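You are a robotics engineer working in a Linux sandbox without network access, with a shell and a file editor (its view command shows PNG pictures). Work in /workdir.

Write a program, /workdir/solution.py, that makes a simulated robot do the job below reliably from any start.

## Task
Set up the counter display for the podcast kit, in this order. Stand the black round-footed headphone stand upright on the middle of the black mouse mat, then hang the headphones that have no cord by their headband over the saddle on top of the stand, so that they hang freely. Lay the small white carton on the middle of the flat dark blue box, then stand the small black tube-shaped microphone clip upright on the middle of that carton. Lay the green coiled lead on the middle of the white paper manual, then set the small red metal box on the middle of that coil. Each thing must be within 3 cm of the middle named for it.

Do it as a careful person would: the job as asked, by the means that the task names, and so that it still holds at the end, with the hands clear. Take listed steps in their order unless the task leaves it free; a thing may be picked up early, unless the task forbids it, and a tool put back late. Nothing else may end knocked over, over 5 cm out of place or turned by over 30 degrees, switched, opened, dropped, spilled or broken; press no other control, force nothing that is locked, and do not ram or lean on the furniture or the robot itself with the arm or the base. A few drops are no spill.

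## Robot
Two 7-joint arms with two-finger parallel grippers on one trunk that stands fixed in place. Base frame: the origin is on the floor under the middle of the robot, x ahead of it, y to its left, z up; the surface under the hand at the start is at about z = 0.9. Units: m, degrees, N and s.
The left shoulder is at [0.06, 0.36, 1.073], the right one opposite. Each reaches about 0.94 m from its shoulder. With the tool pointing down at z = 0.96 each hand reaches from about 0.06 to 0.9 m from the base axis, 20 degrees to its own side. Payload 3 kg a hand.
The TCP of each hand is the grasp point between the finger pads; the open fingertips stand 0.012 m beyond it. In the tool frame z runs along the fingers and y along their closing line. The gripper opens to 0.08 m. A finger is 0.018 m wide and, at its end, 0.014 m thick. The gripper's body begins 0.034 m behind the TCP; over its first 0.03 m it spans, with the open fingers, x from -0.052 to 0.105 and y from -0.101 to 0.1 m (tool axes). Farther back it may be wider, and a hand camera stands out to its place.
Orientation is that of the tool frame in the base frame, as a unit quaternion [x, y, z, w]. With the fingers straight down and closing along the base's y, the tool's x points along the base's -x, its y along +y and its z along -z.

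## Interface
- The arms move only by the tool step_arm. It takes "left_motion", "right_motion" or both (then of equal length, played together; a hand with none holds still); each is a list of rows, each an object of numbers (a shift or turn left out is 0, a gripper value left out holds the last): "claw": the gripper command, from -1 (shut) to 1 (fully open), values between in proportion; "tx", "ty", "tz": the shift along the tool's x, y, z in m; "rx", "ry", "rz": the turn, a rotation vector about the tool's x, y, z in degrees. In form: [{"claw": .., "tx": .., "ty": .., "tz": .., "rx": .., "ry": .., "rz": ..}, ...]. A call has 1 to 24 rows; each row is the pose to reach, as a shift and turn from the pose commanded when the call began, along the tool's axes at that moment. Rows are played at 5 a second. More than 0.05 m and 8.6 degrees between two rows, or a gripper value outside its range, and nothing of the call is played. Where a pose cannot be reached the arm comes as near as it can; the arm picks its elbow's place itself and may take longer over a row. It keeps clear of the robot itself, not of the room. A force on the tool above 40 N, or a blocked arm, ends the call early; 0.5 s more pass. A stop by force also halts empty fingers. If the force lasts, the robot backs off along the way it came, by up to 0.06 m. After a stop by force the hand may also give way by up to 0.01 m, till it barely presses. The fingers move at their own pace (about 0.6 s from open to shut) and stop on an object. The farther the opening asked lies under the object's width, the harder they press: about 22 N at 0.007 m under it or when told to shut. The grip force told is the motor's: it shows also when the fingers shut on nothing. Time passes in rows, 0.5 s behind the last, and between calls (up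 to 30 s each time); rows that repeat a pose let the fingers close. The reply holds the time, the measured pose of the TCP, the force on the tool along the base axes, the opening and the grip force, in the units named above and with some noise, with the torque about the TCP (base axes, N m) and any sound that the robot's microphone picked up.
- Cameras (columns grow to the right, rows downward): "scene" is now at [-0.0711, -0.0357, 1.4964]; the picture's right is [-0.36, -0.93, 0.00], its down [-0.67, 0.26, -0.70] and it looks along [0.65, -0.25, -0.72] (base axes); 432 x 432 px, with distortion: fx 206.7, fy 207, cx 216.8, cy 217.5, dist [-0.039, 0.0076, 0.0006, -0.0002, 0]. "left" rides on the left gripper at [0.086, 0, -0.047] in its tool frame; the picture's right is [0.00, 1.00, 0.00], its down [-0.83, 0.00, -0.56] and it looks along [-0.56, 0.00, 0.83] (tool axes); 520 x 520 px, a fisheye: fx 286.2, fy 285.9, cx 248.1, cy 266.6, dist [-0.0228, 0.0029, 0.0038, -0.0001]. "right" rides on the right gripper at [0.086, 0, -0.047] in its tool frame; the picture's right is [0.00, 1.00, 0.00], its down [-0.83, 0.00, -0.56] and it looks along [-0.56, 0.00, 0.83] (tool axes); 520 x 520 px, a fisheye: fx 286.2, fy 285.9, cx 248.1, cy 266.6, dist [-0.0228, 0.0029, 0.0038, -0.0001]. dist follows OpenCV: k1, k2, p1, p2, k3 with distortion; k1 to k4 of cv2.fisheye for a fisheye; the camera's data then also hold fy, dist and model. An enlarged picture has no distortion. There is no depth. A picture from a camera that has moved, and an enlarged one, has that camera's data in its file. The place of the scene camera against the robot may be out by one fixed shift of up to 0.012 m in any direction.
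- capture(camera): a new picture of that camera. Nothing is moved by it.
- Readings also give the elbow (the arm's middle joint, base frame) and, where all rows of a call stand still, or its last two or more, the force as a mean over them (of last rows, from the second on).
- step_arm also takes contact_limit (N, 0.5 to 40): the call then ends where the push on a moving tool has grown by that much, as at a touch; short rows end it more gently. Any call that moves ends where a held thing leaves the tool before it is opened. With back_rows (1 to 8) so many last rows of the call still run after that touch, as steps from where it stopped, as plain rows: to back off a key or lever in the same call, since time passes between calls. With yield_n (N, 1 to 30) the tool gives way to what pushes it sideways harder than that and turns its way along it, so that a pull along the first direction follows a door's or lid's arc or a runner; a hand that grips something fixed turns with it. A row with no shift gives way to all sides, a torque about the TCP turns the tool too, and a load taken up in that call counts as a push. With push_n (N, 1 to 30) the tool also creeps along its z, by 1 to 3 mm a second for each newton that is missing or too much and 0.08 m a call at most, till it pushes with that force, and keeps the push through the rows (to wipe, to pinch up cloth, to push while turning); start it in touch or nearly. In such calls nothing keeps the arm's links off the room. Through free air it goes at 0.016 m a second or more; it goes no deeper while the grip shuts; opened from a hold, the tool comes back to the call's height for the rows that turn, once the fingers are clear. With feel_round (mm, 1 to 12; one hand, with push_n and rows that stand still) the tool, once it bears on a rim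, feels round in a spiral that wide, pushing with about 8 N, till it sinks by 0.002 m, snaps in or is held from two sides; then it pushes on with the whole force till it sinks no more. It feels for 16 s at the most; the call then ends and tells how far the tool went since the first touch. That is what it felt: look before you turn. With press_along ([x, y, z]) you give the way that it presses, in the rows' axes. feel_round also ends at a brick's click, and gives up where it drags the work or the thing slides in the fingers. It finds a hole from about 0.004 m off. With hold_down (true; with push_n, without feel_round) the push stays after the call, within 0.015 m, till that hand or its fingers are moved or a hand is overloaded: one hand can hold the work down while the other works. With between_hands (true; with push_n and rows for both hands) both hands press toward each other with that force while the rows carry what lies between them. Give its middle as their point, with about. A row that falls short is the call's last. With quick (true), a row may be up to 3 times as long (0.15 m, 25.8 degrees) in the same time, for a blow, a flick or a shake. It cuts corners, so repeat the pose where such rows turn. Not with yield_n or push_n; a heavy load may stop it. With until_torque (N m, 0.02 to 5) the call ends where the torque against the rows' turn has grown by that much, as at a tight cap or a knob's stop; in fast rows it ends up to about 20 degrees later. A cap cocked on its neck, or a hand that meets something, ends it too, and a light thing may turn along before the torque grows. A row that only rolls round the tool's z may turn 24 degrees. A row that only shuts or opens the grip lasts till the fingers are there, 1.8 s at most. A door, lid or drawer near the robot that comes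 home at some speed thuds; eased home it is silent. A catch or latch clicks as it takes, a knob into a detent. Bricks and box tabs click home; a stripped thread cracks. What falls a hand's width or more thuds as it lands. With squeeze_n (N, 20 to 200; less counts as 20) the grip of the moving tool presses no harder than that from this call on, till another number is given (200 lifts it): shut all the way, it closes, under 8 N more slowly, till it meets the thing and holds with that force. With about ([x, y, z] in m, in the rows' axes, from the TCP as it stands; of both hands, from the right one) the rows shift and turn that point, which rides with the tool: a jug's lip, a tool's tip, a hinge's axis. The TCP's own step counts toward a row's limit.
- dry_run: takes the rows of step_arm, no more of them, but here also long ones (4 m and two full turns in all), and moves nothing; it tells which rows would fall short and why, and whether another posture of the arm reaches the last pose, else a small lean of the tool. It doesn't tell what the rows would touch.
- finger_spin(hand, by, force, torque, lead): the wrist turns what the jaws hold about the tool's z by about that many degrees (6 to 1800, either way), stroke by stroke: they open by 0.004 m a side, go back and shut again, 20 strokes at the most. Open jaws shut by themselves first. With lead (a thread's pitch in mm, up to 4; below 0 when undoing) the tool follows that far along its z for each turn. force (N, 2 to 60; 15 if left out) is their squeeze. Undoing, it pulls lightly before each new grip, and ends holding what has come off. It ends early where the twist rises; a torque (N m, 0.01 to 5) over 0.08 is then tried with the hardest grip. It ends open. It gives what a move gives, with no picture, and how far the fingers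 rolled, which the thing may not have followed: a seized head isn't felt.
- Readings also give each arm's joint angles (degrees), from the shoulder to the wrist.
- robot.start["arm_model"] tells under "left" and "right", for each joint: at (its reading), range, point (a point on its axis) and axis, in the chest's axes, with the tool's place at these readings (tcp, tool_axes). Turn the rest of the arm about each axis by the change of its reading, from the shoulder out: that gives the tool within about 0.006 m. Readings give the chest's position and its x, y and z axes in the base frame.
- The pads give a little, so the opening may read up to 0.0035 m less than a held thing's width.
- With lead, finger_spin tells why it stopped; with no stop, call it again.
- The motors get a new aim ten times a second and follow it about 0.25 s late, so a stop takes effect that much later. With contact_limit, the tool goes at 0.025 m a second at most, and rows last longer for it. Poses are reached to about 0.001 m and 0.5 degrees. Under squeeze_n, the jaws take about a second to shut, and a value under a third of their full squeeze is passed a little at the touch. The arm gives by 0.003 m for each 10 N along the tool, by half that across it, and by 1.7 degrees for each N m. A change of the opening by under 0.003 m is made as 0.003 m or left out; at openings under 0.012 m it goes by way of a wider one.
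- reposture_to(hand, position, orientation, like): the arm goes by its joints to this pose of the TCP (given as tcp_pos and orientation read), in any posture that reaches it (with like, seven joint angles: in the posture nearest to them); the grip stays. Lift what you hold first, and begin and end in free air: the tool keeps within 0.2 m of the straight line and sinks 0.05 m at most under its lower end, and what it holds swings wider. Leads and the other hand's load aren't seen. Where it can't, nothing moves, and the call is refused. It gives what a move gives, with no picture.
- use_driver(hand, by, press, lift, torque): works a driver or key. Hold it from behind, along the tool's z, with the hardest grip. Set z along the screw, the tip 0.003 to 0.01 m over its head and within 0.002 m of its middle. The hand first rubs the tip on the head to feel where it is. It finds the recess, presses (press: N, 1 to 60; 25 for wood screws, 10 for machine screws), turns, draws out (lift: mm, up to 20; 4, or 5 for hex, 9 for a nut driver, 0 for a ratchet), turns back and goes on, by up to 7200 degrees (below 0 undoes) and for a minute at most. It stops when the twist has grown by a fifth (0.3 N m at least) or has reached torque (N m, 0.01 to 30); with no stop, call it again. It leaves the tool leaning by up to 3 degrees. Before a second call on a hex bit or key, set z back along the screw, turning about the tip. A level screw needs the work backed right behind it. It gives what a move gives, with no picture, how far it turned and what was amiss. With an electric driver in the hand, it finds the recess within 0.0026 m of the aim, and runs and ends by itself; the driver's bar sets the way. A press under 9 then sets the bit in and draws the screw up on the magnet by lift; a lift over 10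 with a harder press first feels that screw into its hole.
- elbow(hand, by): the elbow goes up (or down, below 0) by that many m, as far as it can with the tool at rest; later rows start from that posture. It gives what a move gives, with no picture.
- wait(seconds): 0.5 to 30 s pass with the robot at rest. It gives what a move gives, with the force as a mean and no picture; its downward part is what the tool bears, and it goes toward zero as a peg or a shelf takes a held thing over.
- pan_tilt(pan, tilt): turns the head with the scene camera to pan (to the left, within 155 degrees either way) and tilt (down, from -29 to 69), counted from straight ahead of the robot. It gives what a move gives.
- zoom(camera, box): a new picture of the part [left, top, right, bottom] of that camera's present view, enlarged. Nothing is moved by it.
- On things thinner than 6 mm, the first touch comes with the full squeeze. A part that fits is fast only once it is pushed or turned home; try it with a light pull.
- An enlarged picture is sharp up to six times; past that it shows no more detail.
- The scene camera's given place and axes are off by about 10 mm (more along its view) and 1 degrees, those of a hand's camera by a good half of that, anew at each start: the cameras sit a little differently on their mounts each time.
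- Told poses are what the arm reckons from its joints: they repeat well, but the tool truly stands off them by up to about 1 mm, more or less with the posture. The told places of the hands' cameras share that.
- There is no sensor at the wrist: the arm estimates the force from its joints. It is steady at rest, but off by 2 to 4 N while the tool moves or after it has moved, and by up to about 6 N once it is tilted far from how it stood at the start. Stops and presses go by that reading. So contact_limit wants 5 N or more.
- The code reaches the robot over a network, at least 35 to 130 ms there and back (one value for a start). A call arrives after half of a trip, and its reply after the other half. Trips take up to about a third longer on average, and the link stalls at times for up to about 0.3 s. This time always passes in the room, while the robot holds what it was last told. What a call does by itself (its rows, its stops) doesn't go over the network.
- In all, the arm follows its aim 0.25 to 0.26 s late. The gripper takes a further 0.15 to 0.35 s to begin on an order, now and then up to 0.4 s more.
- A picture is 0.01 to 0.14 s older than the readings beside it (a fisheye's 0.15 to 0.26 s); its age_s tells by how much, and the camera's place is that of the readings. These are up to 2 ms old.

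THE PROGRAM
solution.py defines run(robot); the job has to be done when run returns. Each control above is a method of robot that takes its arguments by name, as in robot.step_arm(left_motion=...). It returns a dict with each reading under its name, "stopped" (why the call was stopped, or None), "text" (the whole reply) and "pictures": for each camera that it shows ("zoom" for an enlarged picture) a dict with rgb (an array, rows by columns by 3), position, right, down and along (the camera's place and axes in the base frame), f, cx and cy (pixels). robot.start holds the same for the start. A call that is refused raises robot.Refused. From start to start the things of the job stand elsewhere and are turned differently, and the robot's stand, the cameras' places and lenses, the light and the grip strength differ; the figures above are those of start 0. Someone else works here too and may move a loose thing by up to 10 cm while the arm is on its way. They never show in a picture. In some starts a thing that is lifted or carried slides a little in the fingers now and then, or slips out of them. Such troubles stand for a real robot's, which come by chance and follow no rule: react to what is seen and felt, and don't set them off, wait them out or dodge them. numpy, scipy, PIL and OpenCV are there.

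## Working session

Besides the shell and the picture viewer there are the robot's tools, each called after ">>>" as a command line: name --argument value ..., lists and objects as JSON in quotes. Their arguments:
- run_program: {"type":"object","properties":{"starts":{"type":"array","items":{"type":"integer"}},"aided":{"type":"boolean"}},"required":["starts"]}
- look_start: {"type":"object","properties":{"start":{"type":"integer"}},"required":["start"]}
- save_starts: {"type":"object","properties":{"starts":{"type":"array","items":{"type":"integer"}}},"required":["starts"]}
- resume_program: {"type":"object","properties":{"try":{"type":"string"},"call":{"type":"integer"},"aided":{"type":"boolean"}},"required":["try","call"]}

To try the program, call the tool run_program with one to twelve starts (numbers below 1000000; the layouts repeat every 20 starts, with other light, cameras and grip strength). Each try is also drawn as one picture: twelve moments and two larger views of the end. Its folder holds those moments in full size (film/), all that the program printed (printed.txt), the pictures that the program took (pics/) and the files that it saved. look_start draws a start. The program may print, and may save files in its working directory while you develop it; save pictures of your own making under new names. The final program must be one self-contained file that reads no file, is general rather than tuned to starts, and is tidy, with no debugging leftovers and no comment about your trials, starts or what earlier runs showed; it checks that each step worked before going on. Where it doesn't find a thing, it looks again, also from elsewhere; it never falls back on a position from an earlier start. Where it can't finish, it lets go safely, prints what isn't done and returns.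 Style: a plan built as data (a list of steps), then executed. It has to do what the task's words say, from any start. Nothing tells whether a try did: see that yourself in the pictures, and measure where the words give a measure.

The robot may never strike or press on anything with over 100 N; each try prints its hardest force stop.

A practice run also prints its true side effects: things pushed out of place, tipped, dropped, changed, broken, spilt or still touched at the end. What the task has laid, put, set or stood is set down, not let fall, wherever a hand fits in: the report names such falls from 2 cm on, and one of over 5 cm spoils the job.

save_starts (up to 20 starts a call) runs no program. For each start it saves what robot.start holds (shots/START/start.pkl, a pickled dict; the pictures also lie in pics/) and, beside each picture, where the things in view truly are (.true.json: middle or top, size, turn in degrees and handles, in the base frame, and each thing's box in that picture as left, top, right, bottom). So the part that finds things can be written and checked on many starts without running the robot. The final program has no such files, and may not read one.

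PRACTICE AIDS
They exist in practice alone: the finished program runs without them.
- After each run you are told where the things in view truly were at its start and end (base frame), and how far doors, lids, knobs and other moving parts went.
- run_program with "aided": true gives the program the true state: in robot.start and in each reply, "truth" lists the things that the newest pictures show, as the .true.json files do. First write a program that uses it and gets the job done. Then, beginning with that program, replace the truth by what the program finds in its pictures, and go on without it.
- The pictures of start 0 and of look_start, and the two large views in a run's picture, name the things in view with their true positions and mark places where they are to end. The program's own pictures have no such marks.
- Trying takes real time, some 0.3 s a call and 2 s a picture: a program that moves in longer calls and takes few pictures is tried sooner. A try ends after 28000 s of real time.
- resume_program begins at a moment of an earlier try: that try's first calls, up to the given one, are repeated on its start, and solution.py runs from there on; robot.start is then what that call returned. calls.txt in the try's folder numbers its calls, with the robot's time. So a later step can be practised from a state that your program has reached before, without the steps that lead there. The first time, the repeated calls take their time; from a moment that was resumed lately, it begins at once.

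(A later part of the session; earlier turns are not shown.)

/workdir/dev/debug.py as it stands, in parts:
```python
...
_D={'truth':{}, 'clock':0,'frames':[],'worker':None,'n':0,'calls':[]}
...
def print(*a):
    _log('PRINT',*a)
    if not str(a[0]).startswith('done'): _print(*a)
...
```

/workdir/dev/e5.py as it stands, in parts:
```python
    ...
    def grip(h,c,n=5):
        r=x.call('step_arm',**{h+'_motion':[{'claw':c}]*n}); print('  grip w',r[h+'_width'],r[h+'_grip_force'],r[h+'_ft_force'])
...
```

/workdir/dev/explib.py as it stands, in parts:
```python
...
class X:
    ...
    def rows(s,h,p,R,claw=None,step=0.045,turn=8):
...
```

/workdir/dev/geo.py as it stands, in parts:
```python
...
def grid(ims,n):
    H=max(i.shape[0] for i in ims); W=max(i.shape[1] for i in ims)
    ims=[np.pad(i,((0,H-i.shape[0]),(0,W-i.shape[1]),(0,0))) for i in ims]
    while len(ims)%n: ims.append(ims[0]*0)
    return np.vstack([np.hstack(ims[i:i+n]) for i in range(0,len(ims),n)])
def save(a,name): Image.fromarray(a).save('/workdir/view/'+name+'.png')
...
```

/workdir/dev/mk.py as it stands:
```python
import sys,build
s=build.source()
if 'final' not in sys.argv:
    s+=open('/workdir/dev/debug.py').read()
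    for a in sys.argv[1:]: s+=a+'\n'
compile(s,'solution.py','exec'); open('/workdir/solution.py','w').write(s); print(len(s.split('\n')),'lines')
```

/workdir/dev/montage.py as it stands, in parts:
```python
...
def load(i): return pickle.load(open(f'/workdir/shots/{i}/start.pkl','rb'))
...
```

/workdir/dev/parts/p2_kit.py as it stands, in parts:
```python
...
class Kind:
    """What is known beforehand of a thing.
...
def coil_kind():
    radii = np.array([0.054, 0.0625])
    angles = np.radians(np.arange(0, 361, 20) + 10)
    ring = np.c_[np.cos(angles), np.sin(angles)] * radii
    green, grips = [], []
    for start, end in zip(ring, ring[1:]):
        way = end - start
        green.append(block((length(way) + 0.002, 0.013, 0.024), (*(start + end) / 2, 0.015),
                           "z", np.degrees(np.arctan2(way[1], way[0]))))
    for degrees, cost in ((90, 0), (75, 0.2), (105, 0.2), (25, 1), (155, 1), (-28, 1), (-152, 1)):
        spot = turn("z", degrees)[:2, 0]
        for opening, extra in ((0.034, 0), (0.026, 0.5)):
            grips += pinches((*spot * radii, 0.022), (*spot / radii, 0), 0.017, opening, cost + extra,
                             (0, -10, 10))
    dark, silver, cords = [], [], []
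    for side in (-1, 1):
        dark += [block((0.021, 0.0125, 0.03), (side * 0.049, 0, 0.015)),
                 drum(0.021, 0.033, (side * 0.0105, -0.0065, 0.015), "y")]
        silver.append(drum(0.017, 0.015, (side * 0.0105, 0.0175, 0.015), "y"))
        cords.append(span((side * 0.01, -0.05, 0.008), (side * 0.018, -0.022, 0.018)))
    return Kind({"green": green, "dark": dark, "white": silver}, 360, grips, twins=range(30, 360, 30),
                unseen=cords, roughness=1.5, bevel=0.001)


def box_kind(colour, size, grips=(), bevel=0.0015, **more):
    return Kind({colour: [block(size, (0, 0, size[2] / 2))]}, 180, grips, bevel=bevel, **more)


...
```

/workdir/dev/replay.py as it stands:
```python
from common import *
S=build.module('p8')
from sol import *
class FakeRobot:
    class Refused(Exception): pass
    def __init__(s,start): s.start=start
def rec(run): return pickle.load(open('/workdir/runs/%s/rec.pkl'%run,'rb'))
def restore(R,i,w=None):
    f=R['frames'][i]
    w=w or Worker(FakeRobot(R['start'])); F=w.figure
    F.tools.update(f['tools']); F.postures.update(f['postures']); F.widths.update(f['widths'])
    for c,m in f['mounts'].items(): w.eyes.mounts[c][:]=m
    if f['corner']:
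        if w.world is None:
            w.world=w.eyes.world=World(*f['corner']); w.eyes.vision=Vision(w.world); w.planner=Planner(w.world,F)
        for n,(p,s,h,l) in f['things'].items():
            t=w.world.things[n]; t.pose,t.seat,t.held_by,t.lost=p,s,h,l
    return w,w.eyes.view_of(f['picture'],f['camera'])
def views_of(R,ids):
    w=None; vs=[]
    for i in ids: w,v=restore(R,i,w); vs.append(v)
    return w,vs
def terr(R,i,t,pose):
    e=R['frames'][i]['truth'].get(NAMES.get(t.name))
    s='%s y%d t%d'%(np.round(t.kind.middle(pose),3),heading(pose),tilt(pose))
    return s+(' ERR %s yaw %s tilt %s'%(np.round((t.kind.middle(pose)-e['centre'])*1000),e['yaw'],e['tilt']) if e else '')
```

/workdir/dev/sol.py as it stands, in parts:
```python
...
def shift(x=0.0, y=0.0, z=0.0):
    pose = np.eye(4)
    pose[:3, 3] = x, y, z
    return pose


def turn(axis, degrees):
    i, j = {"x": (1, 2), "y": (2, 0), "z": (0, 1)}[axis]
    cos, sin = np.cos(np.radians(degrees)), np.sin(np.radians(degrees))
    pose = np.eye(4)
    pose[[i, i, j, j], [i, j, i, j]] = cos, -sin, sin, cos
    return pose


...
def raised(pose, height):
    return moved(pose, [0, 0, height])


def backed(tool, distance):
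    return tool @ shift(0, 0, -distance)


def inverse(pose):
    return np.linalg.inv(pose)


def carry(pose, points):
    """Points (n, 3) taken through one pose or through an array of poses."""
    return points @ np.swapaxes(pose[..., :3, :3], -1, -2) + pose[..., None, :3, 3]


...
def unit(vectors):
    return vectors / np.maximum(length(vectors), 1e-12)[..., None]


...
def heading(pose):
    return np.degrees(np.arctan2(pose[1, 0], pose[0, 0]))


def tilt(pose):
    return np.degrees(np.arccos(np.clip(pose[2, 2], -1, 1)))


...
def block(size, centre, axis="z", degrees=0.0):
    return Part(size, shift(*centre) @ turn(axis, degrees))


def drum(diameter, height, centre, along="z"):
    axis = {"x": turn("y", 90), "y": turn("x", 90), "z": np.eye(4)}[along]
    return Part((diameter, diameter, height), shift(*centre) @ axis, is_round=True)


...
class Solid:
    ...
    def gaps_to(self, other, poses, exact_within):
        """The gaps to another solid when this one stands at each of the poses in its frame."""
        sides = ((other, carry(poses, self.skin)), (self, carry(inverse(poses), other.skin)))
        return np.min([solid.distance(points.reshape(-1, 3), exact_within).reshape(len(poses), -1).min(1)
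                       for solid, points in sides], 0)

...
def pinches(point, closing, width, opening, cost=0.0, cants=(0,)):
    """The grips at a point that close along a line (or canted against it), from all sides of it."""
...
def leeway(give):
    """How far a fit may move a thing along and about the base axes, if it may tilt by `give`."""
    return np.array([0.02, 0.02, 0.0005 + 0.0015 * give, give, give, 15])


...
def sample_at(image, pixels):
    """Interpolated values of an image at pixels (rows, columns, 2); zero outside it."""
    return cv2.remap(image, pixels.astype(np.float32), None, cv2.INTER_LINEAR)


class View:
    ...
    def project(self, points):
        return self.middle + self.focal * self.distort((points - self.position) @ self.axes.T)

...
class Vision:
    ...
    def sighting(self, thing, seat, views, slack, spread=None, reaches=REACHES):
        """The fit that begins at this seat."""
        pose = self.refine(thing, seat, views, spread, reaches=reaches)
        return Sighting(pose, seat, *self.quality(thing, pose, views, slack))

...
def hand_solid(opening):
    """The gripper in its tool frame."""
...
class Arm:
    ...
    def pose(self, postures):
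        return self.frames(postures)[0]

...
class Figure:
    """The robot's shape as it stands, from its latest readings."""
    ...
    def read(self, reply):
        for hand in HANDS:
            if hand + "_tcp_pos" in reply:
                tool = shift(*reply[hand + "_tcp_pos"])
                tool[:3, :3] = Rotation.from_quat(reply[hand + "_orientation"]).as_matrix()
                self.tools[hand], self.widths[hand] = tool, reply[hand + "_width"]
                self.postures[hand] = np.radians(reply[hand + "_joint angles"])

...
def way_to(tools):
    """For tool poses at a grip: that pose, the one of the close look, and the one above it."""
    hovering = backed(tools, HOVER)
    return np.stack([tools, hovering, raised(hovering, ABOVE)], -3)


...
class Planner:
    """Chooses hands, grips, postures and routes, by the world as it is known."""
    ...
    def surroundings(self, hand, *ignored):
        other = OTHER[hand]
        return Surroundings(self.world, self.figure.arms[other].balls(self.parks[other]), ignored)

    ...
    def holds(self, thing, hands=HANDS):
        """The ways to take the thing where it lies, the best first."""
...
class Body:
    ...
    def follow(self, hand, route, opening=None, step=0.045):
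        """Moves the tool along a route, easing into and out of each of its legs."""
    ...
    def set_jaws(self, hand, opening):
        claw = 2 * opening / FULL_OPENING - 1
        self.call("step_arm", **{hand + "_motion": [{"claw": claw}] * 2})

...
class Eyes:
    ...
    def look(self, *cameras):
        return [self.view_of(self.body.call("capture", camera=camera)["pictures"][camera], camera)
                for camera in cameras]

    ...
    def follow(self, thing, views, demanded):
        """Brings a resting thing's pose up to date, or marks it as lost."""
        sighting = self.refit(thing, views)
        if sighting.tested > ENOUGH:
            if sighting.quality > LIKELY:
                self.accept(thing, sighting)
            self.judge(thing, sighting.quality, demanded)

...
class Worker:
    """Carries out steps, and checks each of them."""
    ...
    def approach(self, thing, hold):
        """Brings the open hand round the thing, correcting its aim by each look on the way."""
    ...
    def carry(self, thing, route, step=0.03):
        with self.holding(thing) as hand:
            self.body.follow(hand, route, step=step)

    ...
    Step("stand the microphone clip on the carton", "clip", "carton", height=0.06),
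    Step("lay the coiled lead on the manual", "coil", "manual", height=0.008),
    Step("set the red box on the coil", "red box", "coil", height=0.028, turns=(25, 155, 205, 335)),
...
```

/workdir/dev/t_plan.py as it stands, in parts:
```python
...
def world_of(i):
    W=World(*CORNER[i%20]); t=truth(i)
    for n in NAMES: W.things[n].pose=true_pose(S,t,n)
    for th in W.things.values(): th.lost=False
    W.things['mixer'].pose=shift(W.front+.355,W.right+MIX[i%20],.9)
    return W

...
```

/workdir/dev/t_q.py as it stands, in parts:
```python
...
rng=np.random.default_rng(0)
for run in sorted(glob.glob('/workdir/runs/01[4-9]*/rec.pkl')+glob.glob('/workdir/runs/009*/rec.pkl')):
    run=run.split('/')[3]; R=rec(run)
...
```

>>> look_start --start 16

```text
clock: 0.0
left_tcp_pos: [0.3342, 0.0312, 1.4274]
left_orientation: [0.0, 1.0, 0.0, 0.0]
left_ft_force: [0.0, 0.0, 0.0]
left_ft_torque: [0.0, 0.0, 0.0]
left_width: 0.08
left_grip_force: 0.1
left_joint angles: [43.1, -10.1, 5.7, 75.3, 1.1, 114.8, 49.2]
left_elbow: [0.0729, 0.337, 1.399]
right_tcp_pos: [0.3358, -0.3503, 1.4208]
right_orientation: [0.0, 1.0, 0.0, 0.0]
right_ft_force: [0.0, 0.0, 0.0]
right_ft_torque: [0.0, 0.0, 0.0]
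right_width: 0.08
right_grip_force: 0.1
right_joint angles: [4.7, -35.4, -1.3, 98.1, -0.8, 117.3, 3.2]
right_elbow: [-0.0549, -0.371, 1.3781]
chest position: [0.0, 0.0, 1.0732]
chest axes: [[1.0, 0.0, 0.0], [0.0, 1.0, 0.0], [0.0, 0.0, 1.0]]
head pan, tilt: [-12.8, 45.8]
pictures: runs/015_start16/pics/000_scene.png, runs/015_start16/pics/000_right.png, runs/015_start16/pics/000_left.png
```

View /workdir/runs/015_start16/pics/000_right.png

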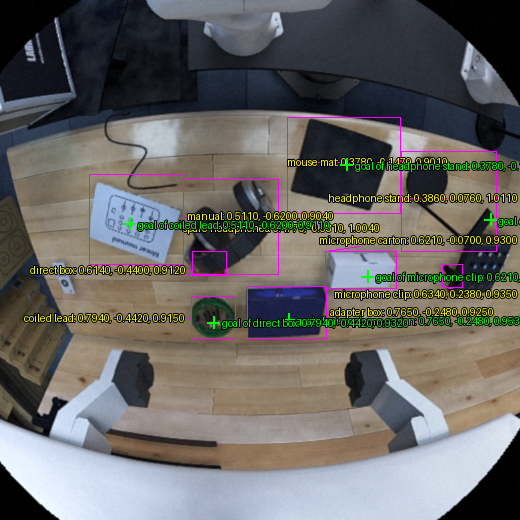

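```bash
cd /workdir/dev; cat > t1.py <<'E'
from t_plan import *
W=world_of(16); F=Figure(load(16)); P=Planner(W,F); t=W.things['coil']
ar=P.surroundings('left',t); rows=[]
for g in t.kind.grips:
    lean=180-tilt(t.pose@g.tool)
    if lean<53:
        w=way_to(t.pose@g.tool); hs=hand_solid(g.opening)
        tools=np.array([backed(g.tool,d) for d in (0,.012,.025)])
        own=hs.gaps_to(t.kind.solid,tools,.01).min()
        gs=[hs.gaps_to(o,inverse(p)@w,.05).min()*tr for o,p,tr in ar.obstacles]
        rows.append((np.degrees(np.arctan2(g.tool[1,3],g.tool[0,3])).round(),g.opening,round(lean),round(own,4),round(min(gs),3),int(np.argmin(gs))))
for a in sorted({r[:2] for r in rows}):
    rr=[r for r in rows if r[:2]==a]; print(a,'own best',max(r[3] for r in rr),'room best',sorted(rr,key=lambda r:-min(r[3]*3,r[4]))[0][2:])
E
python t1.py
```

```text
(np.float64(-148.0), 0.026) own best 0.0019 room best (0, np.float64(0.0014), np.float64(0.006), 6)
(np.float64(-148.0), 0.034) own best -0.0014 room best (15, np.float64(-0.0014), np.float64(0.002), 6)
(np.float64(-32.0), 0.026) own best 0.0006 room best (18, np.float64(0.0006), np.float64(0.03), 0)
(np.float64(-32.0), 0.034) own best -0.0009 room best (31, np.float64(-0.0009), np.float64(0.021), 0)
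(np.float64(28.0), 0.026) own best 0.0023 room best (10, np.float64(0.0021), np.float64(0.022), 1)
(np.float64(28.0), 0.034) own best -0.0006 room best (31, np.float64(-0.0006), np.float64(0.019), 1)
(np.float64(77.0), 0.026) own best 0.0044 room best (46, np.float64(-0.0059), np.float64(-0.039), 1)
(np.float64(77.0), 0.034) own best 0.0029 room best (46, np.float64(-0.0059), np.float64(-0.039), 1)
(np.float64(90.0), 0.026) own best 0.0044 room best (46, np.float64(-0.0102), np.float64(-0.037), 1)
(np.float64(90.0), 0.034) own best 0.0049 room best (46, np.float64(-0.0102), np.float64(-0.037), 1)
(np.float64(103.0), 0.026) own best 0.0039 room best (31, np.float64(-0.0013), np.float64(-0.022), 1)
(np.float64(103.0), 0.034) own best 0.0029 room best (31, np.float64(-0.0011), np.float64(-0.022), 1)
(np.float64(152.0), 0.026) own best 0.0024 room best (10, np.float64(0.0021), np.float64(0.006), 6)
(np.float64(152.0), 0.034) own best 0.0001 room best (15, np.float64(-0.0003), np.float64(-0.004), 6)
```

```bash
cd /workdir/dev; cat > t_coil.py <<'E'
from replay import *
import glob,pickle
data=[]
for run in sorted(glob.glob('/workdir/runs/01[4-9]*/rec.pkl')+glob.glob('/workdir/runs/009*/rec.pkl')):
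    run=run.split('/')[3]; R=rec(run)
    for i,f in enumerate(R['frames']):
        e=f['truth'].get('coiled lead')
        if i<5 or f['camera']=='scene' or e is None or f['things']['coil'][2] or e['centre'][2]>0.917 or np.linalg.norm(np.array(e['centre'])-f['picture']['position'])>0.25: continue
        data.append((run,i,e,R))
ims=[];errs=[]
for run,i,e,R in data:
    w,v=restore(R,i); t=w.world.things['coil']; V=w.eyes.vision
    tp=shift(*e['centre'][:2],.9)@turn('z',e['yaw']); t.pose=t.seat=tp
    s=V.sighting(t,tp,[v],0.003,leeway(.3)); d=inverse(tp)@s.pose
    cam=(inverse(tp)@np.r_[v.position,1])[:3]
    errs.append(np.r_[d[:3,3]*1000,heading(d),s.quality])
    if len(sys.argv)>1: print(run,i,errs[-1].round(1),cam.round(2))
    if cam[2]>.16 and len(ims)<12 and (not ims or last!=run):
        last=run
        g=np.arange(-.08,.08,.0004); G=np.stack(np.meshgrid(g,-g,[0.018]),-1)[:,:,0]
        im=gam(np.uint8(sample_at(v.picture['rgb'].astype(np.float32),v.project(carry(tp,G.reshape(-1,3)).reshape(G.shape)))))
        im=np.ascontiguousarray(im)
        for r in (-.0065,.0065): cv2.ellipse(im,(200,200),(int((.054+r)/.0004),int((.0625+r)/.0004)),0,0,360,(255,0,0),1)
        cv2.putText(im,str(cam.round(2)),(5,15),0,.5,(255,255,0),1); ims.append(im)
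errs=np.array(errs); print(len(errs),'mean',errs.mean(0).round(2),'sd',errs.std(0).round(2),'max',np.abs(errs).max(0).round(1))
save(grid(ims[:8],4),'a')
E
python t_coil.py; cd ../runs; grep -h -A1 'follow coil close' 014*/log.txt 009*/printed.txt | grep ' g [12345][0-9]' | cut -c1-100
```

```text
49 mean [ 0.97  0.23  0.14 -0.05  0.77] sd [1.09 0.98 0.34 1.32 0.31] max [2.8 2.7 1.2 4.3 1. ]
[194.5 #101] step_arm r rows 2 [ 0.77  -0.478  0.922] w 0.0174 g 26.9 F [-0.2, 0.0, 0.3] 
[242.4 #134] step_arm r rows 2 [ 0.494 -0.6    0.973] w 0.0498 g 27.0 F [0.0, 1.2, -1.6] 
[337.1 #188] step_arm r rows 2 [ 0.732 -0.743  0.922] w 0.0218 g 26.3 F [2.5, 4.1, -1.0] 
[370.0 #207] step_arm r rows 2 [ 0.358 -0.738  0.977] w 0.0515 g 26.0 F [-0.5, 1.6, -1.4] 
[335.9 #172] step_arm r rows 2 [ 0.684 -0.462  0.922] w 0.0174 g 27.8 F [2.0, -0.9, -0.3] 
[365.1 #190] step_arm r rows 2 [ 0.408 -0.505  0.972] w 0.0519 g 28.6 F [1.0, 0.1, -3.3] 
[172.8 #82] step_arm r rows 2 [ 0.744 -0.631  0.923] w 0.0213 g 32.6 F [-0.7, 0.7, 1.6] 
[202.3 #100] step_arm r rows 2 [ 0.392 -0.694  0.974] w 0.05 g 32.7 F [-0.2, -0.5, -1.7] 
[192.4 #108] step_arm r rows 2 [ 0.633 -0.449  0.923] w 0.0211 g 26.0 F [0.8, -0.6, 0.6] 
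[221.4 #126] step_arm r rows 2 [ 0.439 -0.663  0.979] w 0.0498 g 26.0 F [0.3, 0.2, -0.7] 
[173.7 #90] step_arm r rows 2 [ 0.683 -0.533  0.922] w 0.0174 g 35.7 F [0.8, 2.4, 1.3] 
[202.7 #108] step_arm r rows 2 [ 0.429 -0.669  0.975] w 0.0499 g 35.7 F [0.4, -0.3, 0.1] 
[155.2 #81] step_arm r rows 2 [ 0.699 -0.706  0.922] w 0.0174 g 22.5 F [-1.3, -0.3, 1.1] 
[183.5 #99] step_arm r rows 2 [ 0.447 -0.734  0.973] w 0.0499 g 22.0 F [0.4, -1.4, -0.8] 
[142.6 #83] step_arm r rows 2 [ 0.781 -0.377  0.922] w 0.0179 g 40.9 F [0.5, 0.2, 0.8] 
[171.6 #101] step_arm r rows 2 [ 0.482 -0.586  0.971] w 0.0499 g 40.9 F [1.1, -0.7, -1.8] 
[196.0 #103] step_arm r rows 2 [ 0.562 -0.556  0.922] w 0.0175 g 39.2 F [-2.9, -1.1, 0.4] 
[224.8 #124] step_arm r rows 2 [ 0.479 -0.541  0.922] w 0.0175 g 38.8 F [0.3, -0.7, 0.6] 
[249.5 #142] step_arm r rows 2 [ 0.274 -0.542  0.969] w 0.0499 g 38.6 F [-0.5, -1.6, -1.5] 
[139.0 #82] step_arm r rows 2 [ 0.737 -0.703  0.922] w 0.0174 g 20.9 F [-3.0, 0.7, 0.6] 
[166.1 #100] step_arm r rows 2 [ 0.376 -0.551  0.974] w 0.0498 g 21.1 F [-0.8, -1.5, -3.8] 
```

View /workdir/view/a.png

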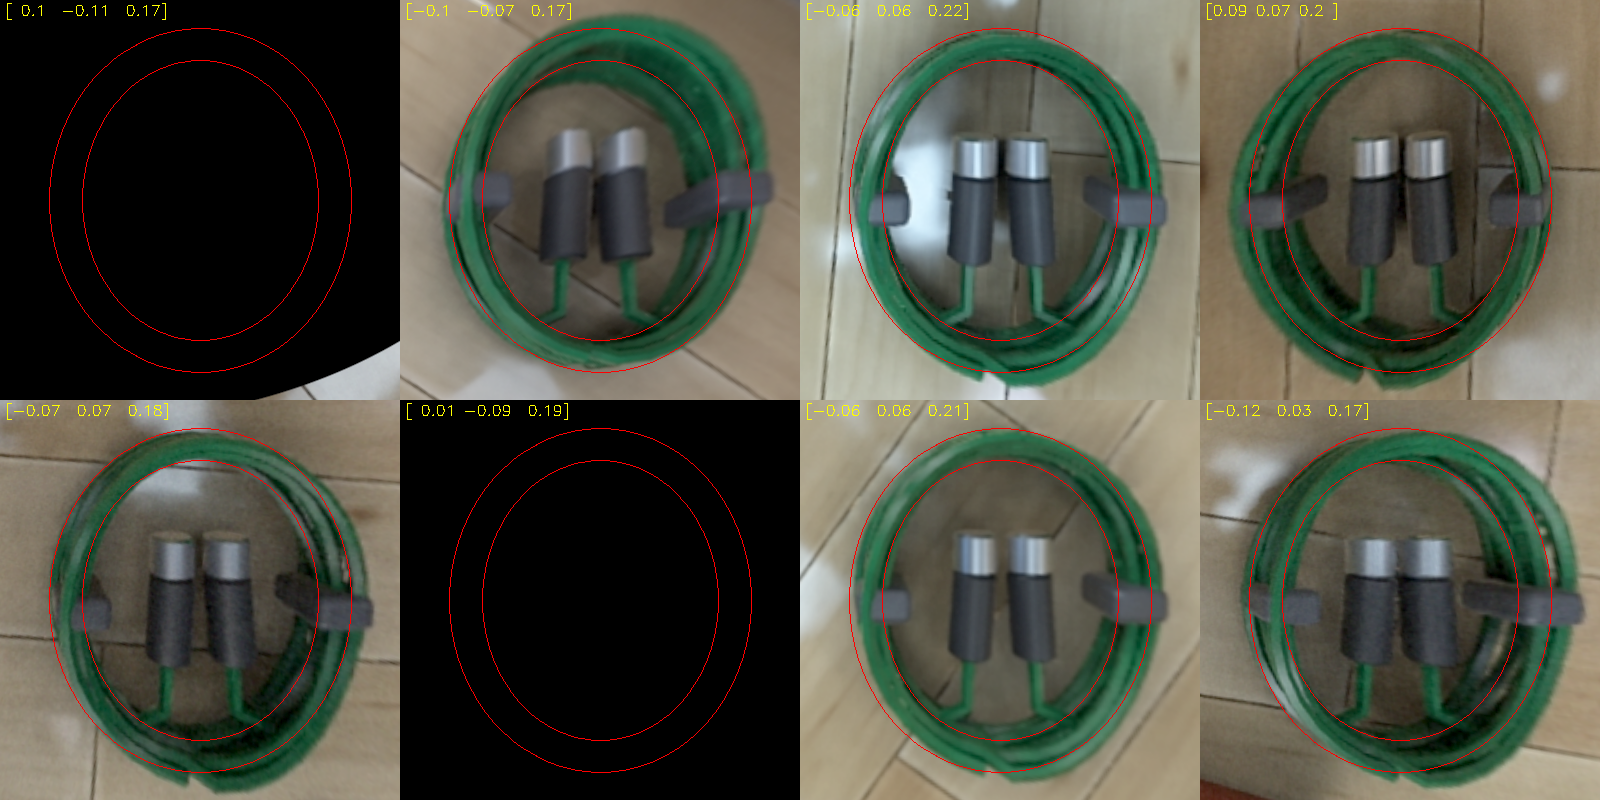

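```bash
cd /workdir/dev; cat > x_coil.py <<'E'
def _exec(w,plan):
    t=w.world.things['coil']; radii=np.array([0.054,0.0625]); tests=[]
    def side(d,op,out=0,z=0.022):
        sp=turn('z',d)[:2,0]; n=unit(sp/radii)
        return ('side %d %.3f'%(d,op),pinches((*(sp*radii+out*n),z),(*n,0),0.019,op))
    tests=[('plugs',pinches((0,0.019,0.021),(1,0,0),0.038,0.046)),('plugs dark',pinches((0,-0.018,0.021),(1,0,0),0.042,0.048)),
           side(25,.03,.001),side(155,.03,.001),side(-28,.03,.001),side(-152,.03,.001),side(45,.03,.001),side(60,.034),side(-90,.034),side(-55,.034),side(0,.036,-.004)]
    for name,gs in tests:
        gs=[g for g in gs if tilt(t.pose@g.tool)>175]
        for g in gs: g.fits=True
        t.kind.grips=gs; hs=w.planner.holds(t)
        if not hs: print(name,'no hold'); continue
        h=hs[0]
        try:
            w.approach(t,h); w.body.set_jaws(h.hand,0); tool=w.figure.tools[h.hand]
            wd=w.figure.widths[h.hand]; w.body.follow(h.hand,[raised(tool,0.03)]); w.eyes.look(h.hand); e=_D['truth'].get('coiled lead')
            w.body.follow(h.hand,[tool]); w.body.set_jaws(h.hand,h.grip.opening); w.body.follow(h.hand,way_to(tool)[1:])
            print(name,'width',wd,'z %.3f'%tool[2,3],'lifted',e and (e['centre'][2],e['tilt']))
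        except Trouble as tr: print(name,tr); t.lost=False
Worker.execute=_exec
E
python mk.py "$(cat x_coil.py)"
```

```text
2107 lines
```

>>> run_program --starts '[6]' --aided true

```text
start 6: the program ran to its end; ended at 164 s after 106 calls; force stops 0; side effects: none; picture: runs/016_start6/film.png
truly, at the start (base frame, m): headphone stand middle [0.446, 0.141, 1.011], turned -52.0 degrees; mouse mat middle [0.375, -0.178, 0.901], turned 93.0 degrees; spare headphones middle [0.459, -0.417, 1.004], turned -159.0 degrees; headphone stand saddle top [0.446, 0.141, 1.121], turned -52.0 degrees; microphone carton middle [0.633, 0.077, 0.93], turned 0.0 degrees; adapter box middle [0.742, -0.157, 0.925], turned 175.0 degrees; microphone clip middle [0.339, 0.298, 0.935], turned 28.0 degrees; coiled lead middle [0.644, -0.51, 0.915], turned -3.0 degrees; manual middle [0.441, -0.661, 0.907], turned -157.0 degrees; direct box middle [0.695, -0.365, 0.912], turned 15.0 degrees
truly, at the end (base frame, m): headphone stand middle [0.446, 0.141, 1.011], turned -52.0 degrees; mouse mat middle [0.375, -0.178, 0.901], turned 93.0 degrees; spare headphones middle [0.459, -0.417, 1.004], turned -159.0 degrees; headphone stand saddle top [0.446, 0.141, 1.121], turned -52.0 degrees; microphone carton middle [0.633, 0.077, 0.93], turned 0.0 degrees; adapter box middle [0.742, -0.157, 0.925], turned 175.0 degrees; microphone clip middle [0.339, 0.298, 0.935], turned 28.0 degrees; coiled lead middle [0.647, -0.517, 0.915], turned 4.0 degrees; manual middle [0.441, -0.661, 0.907], turned -157.0 degrees; direct box middle [0.695, -0.365, 0.912], turned 15.0 degrees; rear case latch middle [0.171, -0.726, 1.174], turned to -0.0 degrees (shut 0.0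, open 80.0)
truly, parts that move: rear case latch turns from 0 (shut) to 80 (open) degrees: -0 at the start, -0 to -0 on the way, -0 at the end
plugs width 0.0384 z 0.927 lifted (0.944, 2)
plugs dark width 0.0434 z 0.926 lifted (0.94, 13)
side 25 0.030 width 0.0151 z 0.922 lifted (0.945, 0)
side 155 0.030 no hold
side -28 0.030 the fingers met something on their way to the coil
side -152 0.030 the fingers met something on their way to the coil
side 45 0.030 the fingers met something on their way to the coil
side 60 0.034 the fingers met something on their way to the coil
side -90 0.034 width 0.0174 z 0.922 lifted (0.945, 0)
side -55 0.034 the fingers met something on their way to the coil
side 0 0.036 the fingers met something on their way to the coil
NOT DONE: stand the headphone stand on the mouse mat
NOT DONE: hang the headphones over the stand's saddle
NOT DONE: lay the carton on the blue box
NOT DONE: stand the microphone clip on the carton
NOT DONE: lay the coiled lead on the manual
NOT DONE: set the red box on the coil
```

```bash
cd /workdir/dev; grep 'guard\|PRINT\| g [2-4][0-9]' ../runs/016_start6/log.txt | cut -c13-130 | grep -v 'NOT DONE' | sed 's/stopped in row/STOP/' | cut -c1-100 | head -50
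```

```text
step_arm r rows 9 guard [ 0.644 -0.489  0.925] w 0.0461 g 0.2 F [0.9, 1.8, 0.7] STOP 9 (right hand):
step_arm r rows 2 [ 0.644 -0.489  0.927] w 0.0384 g 25.8 F [2.6, 0.6, 1.4] 
step_arm r rows 2 [ 0.644 -0.49   0.957] w 0.0382 g 25.7 F [3.1, 0.7, -0.1] 
step_arm r rows 2 [ 0.644 -0.489  0.927] w 0.0384 g 26.2 F [1.6, 0.2, -2.0] 
PRINT plugs width 0.0384 z 0.927 lifted (0.944, 2)
step_arm r rows 9 guard [ 0.643 -0.529  0.925] w 0.0487 g 0.1 F [0.1, 0.5, 0.5] STOP 9 (right hand):
step_arm r rows 2 [ 0.643 -0.529  0.926] w 0.0434 g 25.6 F [1.7, -0.3, 0.0] 
step_arm r rows 2 [ 0.643 -0.529  0.957] w 0.0434 g 26.2 F [0.0, 0.6, -0.3] 
step_arm r rows 2 [ 0.642 -0.529  0.927] w 0.0434 g 26.0 F [0.2, 0.8, -2.0] 
PRINT plugs dark width 0.0434 z 0.926 lifted (0.94, 13)
step_arm r rows 9 guard [ 0.694 -0.485  0.922] w 0.0301 g 0.1 F [2.4, -1.5, 1.9] 
step_arm r rows 2 [ 0.694 -0.485  0.922] w 0.0151 g 25.7 F [-0.4, -0.5, 0.0] 
step_arm r rows 2 [ 0.694 -0.485  0.952] w 0.0151 g 26.0 F [1.5, 0.4, -1.0] 
step_arm r rows 2 [ 0.694 -0.486  0.922] w 0.0151 g 25.9 F [0.4, -0.2, -0.9] 
PRINT side 25 0.030 width 0.0151 z 0.922 lifted (0.945, 0)
PRINT side 155 0.030 no hold
step_arm r rows 9 guard [ 0.696 -0.54   0.936] w 0.03 g 0.1 F [0.5, 0.5, 1.1] STOP 9 (right hand): t
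PRINT side -28 0.030 the fingers met something on their way to the coil
step_arm r rows 9 guard [ 0.6   -0.549  0.934] w 0.03 g 0.0 F [1.8, -0.3, 0.5] STOP 8 (right hand): 
PRINT side -152 0.030 the fingers met something on their way to the coil
step_arm r rows 9 guard [ 0.681 -0.466  0.933] w 0.03 g 0.2 F [0.3, 0.0, 2.4] STOP 9 (right hand): t
PRINT side 45 0.030 the fingers met something on their way to the coil
step_arm r rows 9 guard [ 0.666 -0.458  0.936] w 0.034 g 0.0 F [2.6, 0.1, 0.9] STOP 8 (right hand): 
PRINT side 60 0.034 the fingers met something on their way to the coil
step_arm r rows 9 guard [ 0.652 -0.577  0.922] w 0.0342 g 0.2 F [0.7, -0.6, 1.8] 
step_arm r rows 2 [ 0.651 -0.577  0.922] w 0.0174 g 25.9 F [1.2, 0.7, 1.6] 
step_arm r rows 2 [ 0.652 -0.577  0.952] w 0.0174 g 26.2 F [0.7, 0.9, -1.0] 
step_arm r rows 2 [ 0.652 -0.577  0.923] w 0.0174 g 26.1 F [1.6, 0.4, -1.1] 
PRINT side -90 0.034 width 0.0174 z 0.922 lifted (0.945, 0)
step_arm r rows 9 guard [ 0.681 -0.565  0.937] w 0.0343 g 0.1 F [0.6, 0.1, 1.6] STOP 8 (right hand):
PRINT side -55 0.034 the fingers met something on their way to the coil
 step_arm r rows 9 guard [ 0.698 -0.513  0.934] w 0.0343 g 0.1 F [1.7, 0.5, 2.3] STOP 9 (right hand)
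 PRINT side 0 0.036 the fingers met something on their way to the coil
```

```bash
cd /workdir/dev; python - <<'E'
s=open('parts/p2_kit.py').read()
a=s.index('    for degrees, cost in ((90, 0)'); b=s.index('def box_kind')
s=s[:a]+'''    for degrees, opening, outward, cost in ((90, 0.034, 0, 0), (-90, 0.034, 0, 0.3),
                                            (25, 0.028, 0.0015, 1.2), (155, 0.028, 0.0015, 1.2)):
        spot = turn("z", degrees)[:2, 0]
        across = unit(spot / radii)
        grips += pinches((*(spot * radii + outward * across), 0.022), (*across, 0), 0.018, opening, cost,
                         (0, -10, 10))
    dark, silver = [], []
    for side in (-1, 1):
        dark += [block((0.021, 0.0125, 0.03), (side * 0.049, 0, 0.015)),
                 drum(0.021, 0.033, (side * 0.0105, -0.0065, 0.015), "y")]
        silver.append(drum(0.017, 0.015, (side * 0.0105, 0.0175, 0.015), "y"))
    return Kind({"green": green, "dark": dark, "white": silver}, 360, grips, twins=range(30, 360, 30),
                roughness=1.5, bevel=0.001)


'''+s[b:]
open('parts/p2_kit.py','w').write(s)
E
python t_plan.py 16 1 | sed -E 's/ [0-9]+\+[0-9]+s//g'; python mk.py
cat > sm <<'E'
#!/bin/bash
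# sm RUN... : key lines
for r in "$@"; do echo "== $r"; /workdir/dev/lg $r 0 9999 | sed -E 's/\{[a-z]+ [0-9]+\} //g' | grep -E 'CHOOSE|LOST|LOCATE|PRINT [^d]|DROP|left the tool|passed its|lowered False|held .* moved [1-9]|q 0\.[0-7]' | grep -v 'seek' | cut -c1-150; /workdir/dev/lg $r 0 9999 | grep REVIEWED | tail -1; done
E
chmod +x sm
```

```text
16  | stan l 0.0/0.9 l0 h3 | head r 0.0/0.8 l0 h3 | cart r 0.0/1.3 l0 h5 | clip r 0.8/1.9 l30 h3 | coil r 0.3/0.8 l0 h5 | red  r 0.0/1.0 l0 h3
1  | stan l 0.0/0.3 l0 h3 | head r 0.0/0.7 l0 h3 | cart l 0.0/1.3 l0 h3 | clip l 0.2/1.2 l14 h3 | coil r 0.3/0.6 l0 h3 | red  r 0.4/1.4 l0 h3
2087 lines
```

>>> run_program --starts '[3,16,17,14]' --aided true

```text
start 3: the program ran to its end; ended at 229 s after 126 calls; force stops 0; side effects: none; picture: runs/017_start3/film.png
truly, at the start (base frame, m): headphone stand middle [0.569, 0.198, 1.011], turned -178.0 degrees; mouse mat middle [0.416, 0.004, 0.901], turned 44.0 degrees; spare headphones middle [0.416, -0.251, 1.004], turned 7.0 degrees; headphone stand saddle top [0.569, 0.198, 1.121], turned -178.0 degrees; microphone carton middle [0.817, 0.113, 0.93], turned 0.0 degrees; adapter box middle [0.75, -0.125, 0.925], turned 109.0 degrees; microphone clip middle [0.467, 0.35, 0.935], turned 45.0 degrees; coiled lead middle [0.72, -0.514, 0.915], turned 36.0 degrees; manual middle [0.391, -0.501, 0.907], turned 91.0 degrees; direct box middle [0.664, -0.286, 0.912], turned -18.0 degrees
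truly, at the end (base frame, m): headphone stand middle [0.415, 0.004, 1.014], turned 45.0 degrees; mouse mat middle [0.416, 0.004, 0.901], turned 44.0 degrees; spare headphones middle [0.416, 0.005, 1.032], turned 44.0 degrees; headphone stand saddle top [0.416, 0.004, 1.124], turned 45.0 degrees; microphone carton middle [0.753, -0.137, 0.98], turned 49.0 degrees; adapter box middle [0.75, -0.125, 0.925], turned 109.0 degrees; microphone clip middle [0.753, -0.136, 1.045], turned 52.0 degrees; coiled lead middle [0.398, -0.502, 0.927], turned 31.0 degrees; manual middle [0.391, -0.501, 0.907], turned 91.0 degrees; direct box middle [0.397, -0.498, 0.954], turned 9.0 degrees; rear case latch middle [0.221, -0.726, 1.174], turned to -0.0 degrees (shut 0.0, open 80.0); boom forearm middle [0.199, 0.695, 1.275], turned to -0.0 degrees (shut -40.0, open 60.0)
truly, parts that move: rear case latch turns from 0 (shut) to 80 (open) degrees: -0 at the start, -0 to -0 on the way, -0 at the end; case lid turns from 0 (shut) to 88 (open) degrees: 0 at the start, 0 to 0 on the way, 0 at the end; front case latch turns from 0 (shut) to 80 (open) degrees: -0 at the start, -0 to -0 on the way, -0 at the end; boom forearm turns from -40 (shut) to 60 (open) degrees: -0 at the start, -0 to -0 on the way, -0 at the end; channel four level knob turns from 0 (shut) to 270 (open) degrees: 110 at the start, 110 to 110 on the way, 110 at the end; channel four bass knob turns from 0 (shut) to 270 (open) degrees: 70 at the start, 70 to 70 on the way, 70 at the end; channel four treble knob turns from 0 (shut) to 270 (open) degrees: 135 at the start, 135 to 135 on the way, 135 at the end; channel three level knob turns from 0 (shut) to 270 (open) degrees: 160 at the start, 160 to 160 on the way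, 160 at the end

start 16: the program ran to its end; ended at 253 s after 154 calls; force stops 0; side effects: none; picture: runs/017_start16/film.png
truly, at the start (base frame, m): headphone stand middle [0.386, 0.076, 1.011], turned -118.0 degrees; mouse mat middle [0.378, -0.147, 0.901], turned -101.0 degrees; spare headphones middle [0.477, -0.381, 1.004], turned -55.0 degrees; headphone stand saddle top [0.386, 0.076, 1.121], turned -118.0 degrees; microphone carton middle [0.621, -0.07, 0.93], turned 0.0 degrees; adapter box middle [0.765, -0.248, 0.925], turned -178.0 degrees; microphone clip middle [0.634, 0.238, 0.935], turned 149.0 degrees; coiled lead middle [0.794, -0.442, 0.915], turned -80.0 degrees; manual middle [0.511, -0.62, 0.904], turned -113.0 degrees; direct box middle [0.614, -0.44, 0.912], turned -93.0 degrees
truly, at the end (base frame, m): headphone stand middle [0.379, -0.15, 1.014], turned 19.0 degrees; mouse mat middle [0.378, -0.147, 0.901], turned -101.0 degrees; spare headphones middle [0.38, -0.151, 1.032], turned 20.0 degrees; headphone stand saddle top [0.379, -0.151, 1.124], turned 19.0 degrees; microphone carton middle [0.766, -0.249, 0.98], turned 3.0 degrees; adapter box middle [0.765, -0.248, 0.925], turned -178.0 degrees; microphone clip middle [0.765, -0.25, 1.045], turned 124.0 degrees; coiled lead middle [0.51, -0.621, 0.923], turned -83.0 degrees; manual middle [0.511, -0.62, 0.904], turned -113.0 degrees; direct box middle [0.512, -0.62, 0.95], turned -107.0 degrees; rear case latch middle [0.171, -0.726, 1.174], turned to -0.0 degrees (shut 0.0, open 80.0)
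truly, parts that move: rear case latch turns from 0 (shut) to 80 (open) degrees: -0 at the start, -0 to -0 on the way, -0 at the end; channel four level knob turns from 0 (shut) to 270 (open) degrees: 110 at the start, 110 to 110 on the way, 110 at the end; channel four bass knob turns from 0 (shut) to 270 (open) degrees: 70 at the start, 70 to 70 on the way, 70 at the end; channel three level knob turns from 0 (shut) to 270 (open) degrees: 160 at the start, 160 to 160 on the way, 160 at the end; channel four treble knob turns from 0 (shut) to 270 (open) degrees: 135 at the start, 135 to 135 on the way, 135 at the end; channel three bass knob turns from 0 (shut) to 270 (open) degrees: 110 at the start, 110 to 110 on the way, 110 at the end; channel two level knob turns from 0 (shut) to 270 (open) degrees: 135 at the start, 135 to 135 on the way, 135 at the end; channel four input slides from 0 (shut) to 0 (open) mm: -0 at the start, -0 to -0 on the way, -0 at the end
stand the headphone stand on the mouse mat: stand slipped in the fingers
lay the carton on the blue box: carton slipped in the fingers

start 17: the program ran to its end; ended at 326 s after 175 calls; force stops 0; side effects: spare headphones on the floor; spare headphones was dropped, not set down; picture: runs/017_start17/film.png
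truly, at the start (base frame, m): headphone stand middle [0.39, 0.264, 1.011], turned 60.0 degrees; mouse mat middle [0.476, -0.017, 0.901], turned 124.0 degrees; spare headphones middle [0.473, -0.302, 1.004], turned -126.0 degrees; headphone stand saddle top [0.39, 0.264, 1.121], turned 60.0 degrees; microphone carton middle [0.642, 0.029, 0.93], turned 0.0 degrees; adapter box middle [0.821, 0.053, 0.925], turned 53.0 degrees; microphone clip middle [0.587, 0.353, 0.935], turned 139.0 degrees; coiled lead middle [0.748, -0.629, 0.915], turned -47.0 degrees; manual middle [0.47, -0.523, 0.908], turned 135.0 degrees; direct box middle [0.688, -0.28, 0.912], turned -6.0 degrees
truly, at the end (base frame, m): headphone stand middle [0.477, -0.015, 1.014], turned 4.0 degrees; mouse mat middle [0.476, -0.017, 0.901], turned 124.0 degrees; spare headphones middle [0.349, -0.475, 0.037], turned -147.0 degrees; headphone stand saddle top [0.477, -0.016, 1.124], turned 4.0 degrees; microphone carton middle [0.823, 0.051, 0.98], turned 53.0 degrees; adapter box middle [0.821, 0.053, 0.925], turned 53.0 degrees; microphone clip middle [0.82, 0.05, 1.045], turned 99.0 degrees; coiled lead middle [0.474, -0.52, 0.927], turned -46.0 degrees; manual middle [0.47, -0.522, 0.908], turned 135.0 degrees; direct box middle [0.473, -0.521, 0.954], turned -22.0 degrees; boom forearm middle [0.199, 0.645, 1.275], turned to -0.0 degrees (shut -40.0, open 60.0); rear case latch middle [0.221, -0.776, 1.174], turned to -0.0 degrees (shut 0.0, open 80.0)
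truly, parts that move: case lid turns from 0 (shut) to 88 (open) degrees: 0 at the start, 0 to 0 on the way, 0 at the end; rear case latch turns from 0 (shut) to 80 (open) degrees: -0 at the start, -0 to -0 on the way, -0 at the end; front case latch turns from 0 (shut) to 80 (open) degrees: -0 at the start, -0 to -0 on the way, -0 at the end; boom forearm turns from -40 (shut) to 60 (open) degrees: -0 at the start, -0 to -0 on the way, -0 at the end; channel four bass knob turns from 0 (shut) to 270 (open) degrees: 70 at the start, 70 to 70 on the way, 70 at the end; channel four level knob turns from 0 (shut) to 270 (open) degrees: 110 at the start, 110 to 110 on the way, 110 at the end; channel four treble knob turns from 0 (shut) to 270 (open) degrees: 135 at the start, 135 to 135 on the way, 135 at the end; channel four input slides from 0 (shut) to 0 (open) mm: -0 at the start, -0 to -0 on the way, -0 at the end
hang the headphones over the stand's saddle: headphones slipped in the fingers
set the red box on the coil: red box slipped in the fingers
NOT DONE: hang the headphones over the stand's saddle

start 14: the program ran to its end; ended at 234 s after 140 calls; force stops 0; side effects: none; picture: runs/017_start14/film.png
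truly, at the start (base frame, m): headphone stand middle [0.383, 0.141, 1.011], turned -38.0 degrees; mouse mat middle [0.422, -0.116, 0.901], turned 146.0 degrees; spare headphones middle [0.452, -0.369, 1.004], turned -42.0 degrees; headphone stand saddle top [0.383, 0.141, 1.121], turned -38.0 degrees; microphone carton middle [0.769, 0.061, 0.93], turned 0.0 degrees; adapter box middle [0.77, -0.194, 0.925], turned -133.0 degrees; microphone clip middle [0.556, 0.129, 0.935], turned 80.0 degrees; coiled lead middle [0.7, -0.645, 0.915], turned 104.0 degrees; manual middle [0.492, -0.664, 0.907], turned -103.0 degrees; direct box middle [0.652, -0.439, 0.912], turned 46.0 degrees
truly, at the end (base frame, m): headphone stand middle [0.423, -0.116, 1.014], turned -4.0 degrees; mouse mat middle [0.422, -0.116, 0.901], turned 146.0 degrees; spare headphones middle [0.423, -0.117, 1.032], turned -4.0 degrees; headphone stand saddle top [0.423, -0.116, 1.124], turned -4.0 degrees; microphone carton middle [0.771, -0.193, 0.98], turned -133.0 degrees; adapter box middle [0.77, -0.194, 0.925], turned -133.0 degrees; microphone clip middle [0.77, -0.193, 1.045], turned 72.0 degrees; coiled lead middle [0.49, -0.665, 0.926], turned 108.0 degrees; manual middle [0.493, -0.665, 0.907], turned -103.0 degrees; direct box middle [0.49, -0.666, 0.953], turned 85.0 degrees; boom forearm middle [0.149, 0.595, 1.275], turned to -0.0 degrees (shut -40.0, open 60.0)
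truly, parts that move: rear case latch turns from 0 (shut) to 80 (open) degrees: -0 at the start, -0 to -0 on the way, -0 at the end; boom forearm turns from -40 (shut) to 60 (open) degrees: -0 at the start, -0 to -0 on the way, -0 at the end; channel four level knob turns from 0 (shut) to 270 (open) degrees: 110 at the start, 110 to 110 on the way, 110 at the end; channel four bass knob turns from 0 (shut) to 270 (open) degrees: 70 at the start, 70 to 70 on the way, 70 at the end; channel three level knob turns from 0 (shut) to 270 (open) degrees: 160 at the start, 160 to 160 on the way, 160 at the end; channel four treble knob turns from 0 (shut) to 270 (open) degrees: 135 at the start, 135 to 135 on the way, 135 at the end; channel three bass knob turns from 0 (shut) to 270 (open) degrees: 110 at the start, 110 to 110 on the way, 110 at the end; channel two level knob turns from 0 (shut) to 270 (open) degrees: 135 at the start, 135 to 135 on the way, 135 at the end
```

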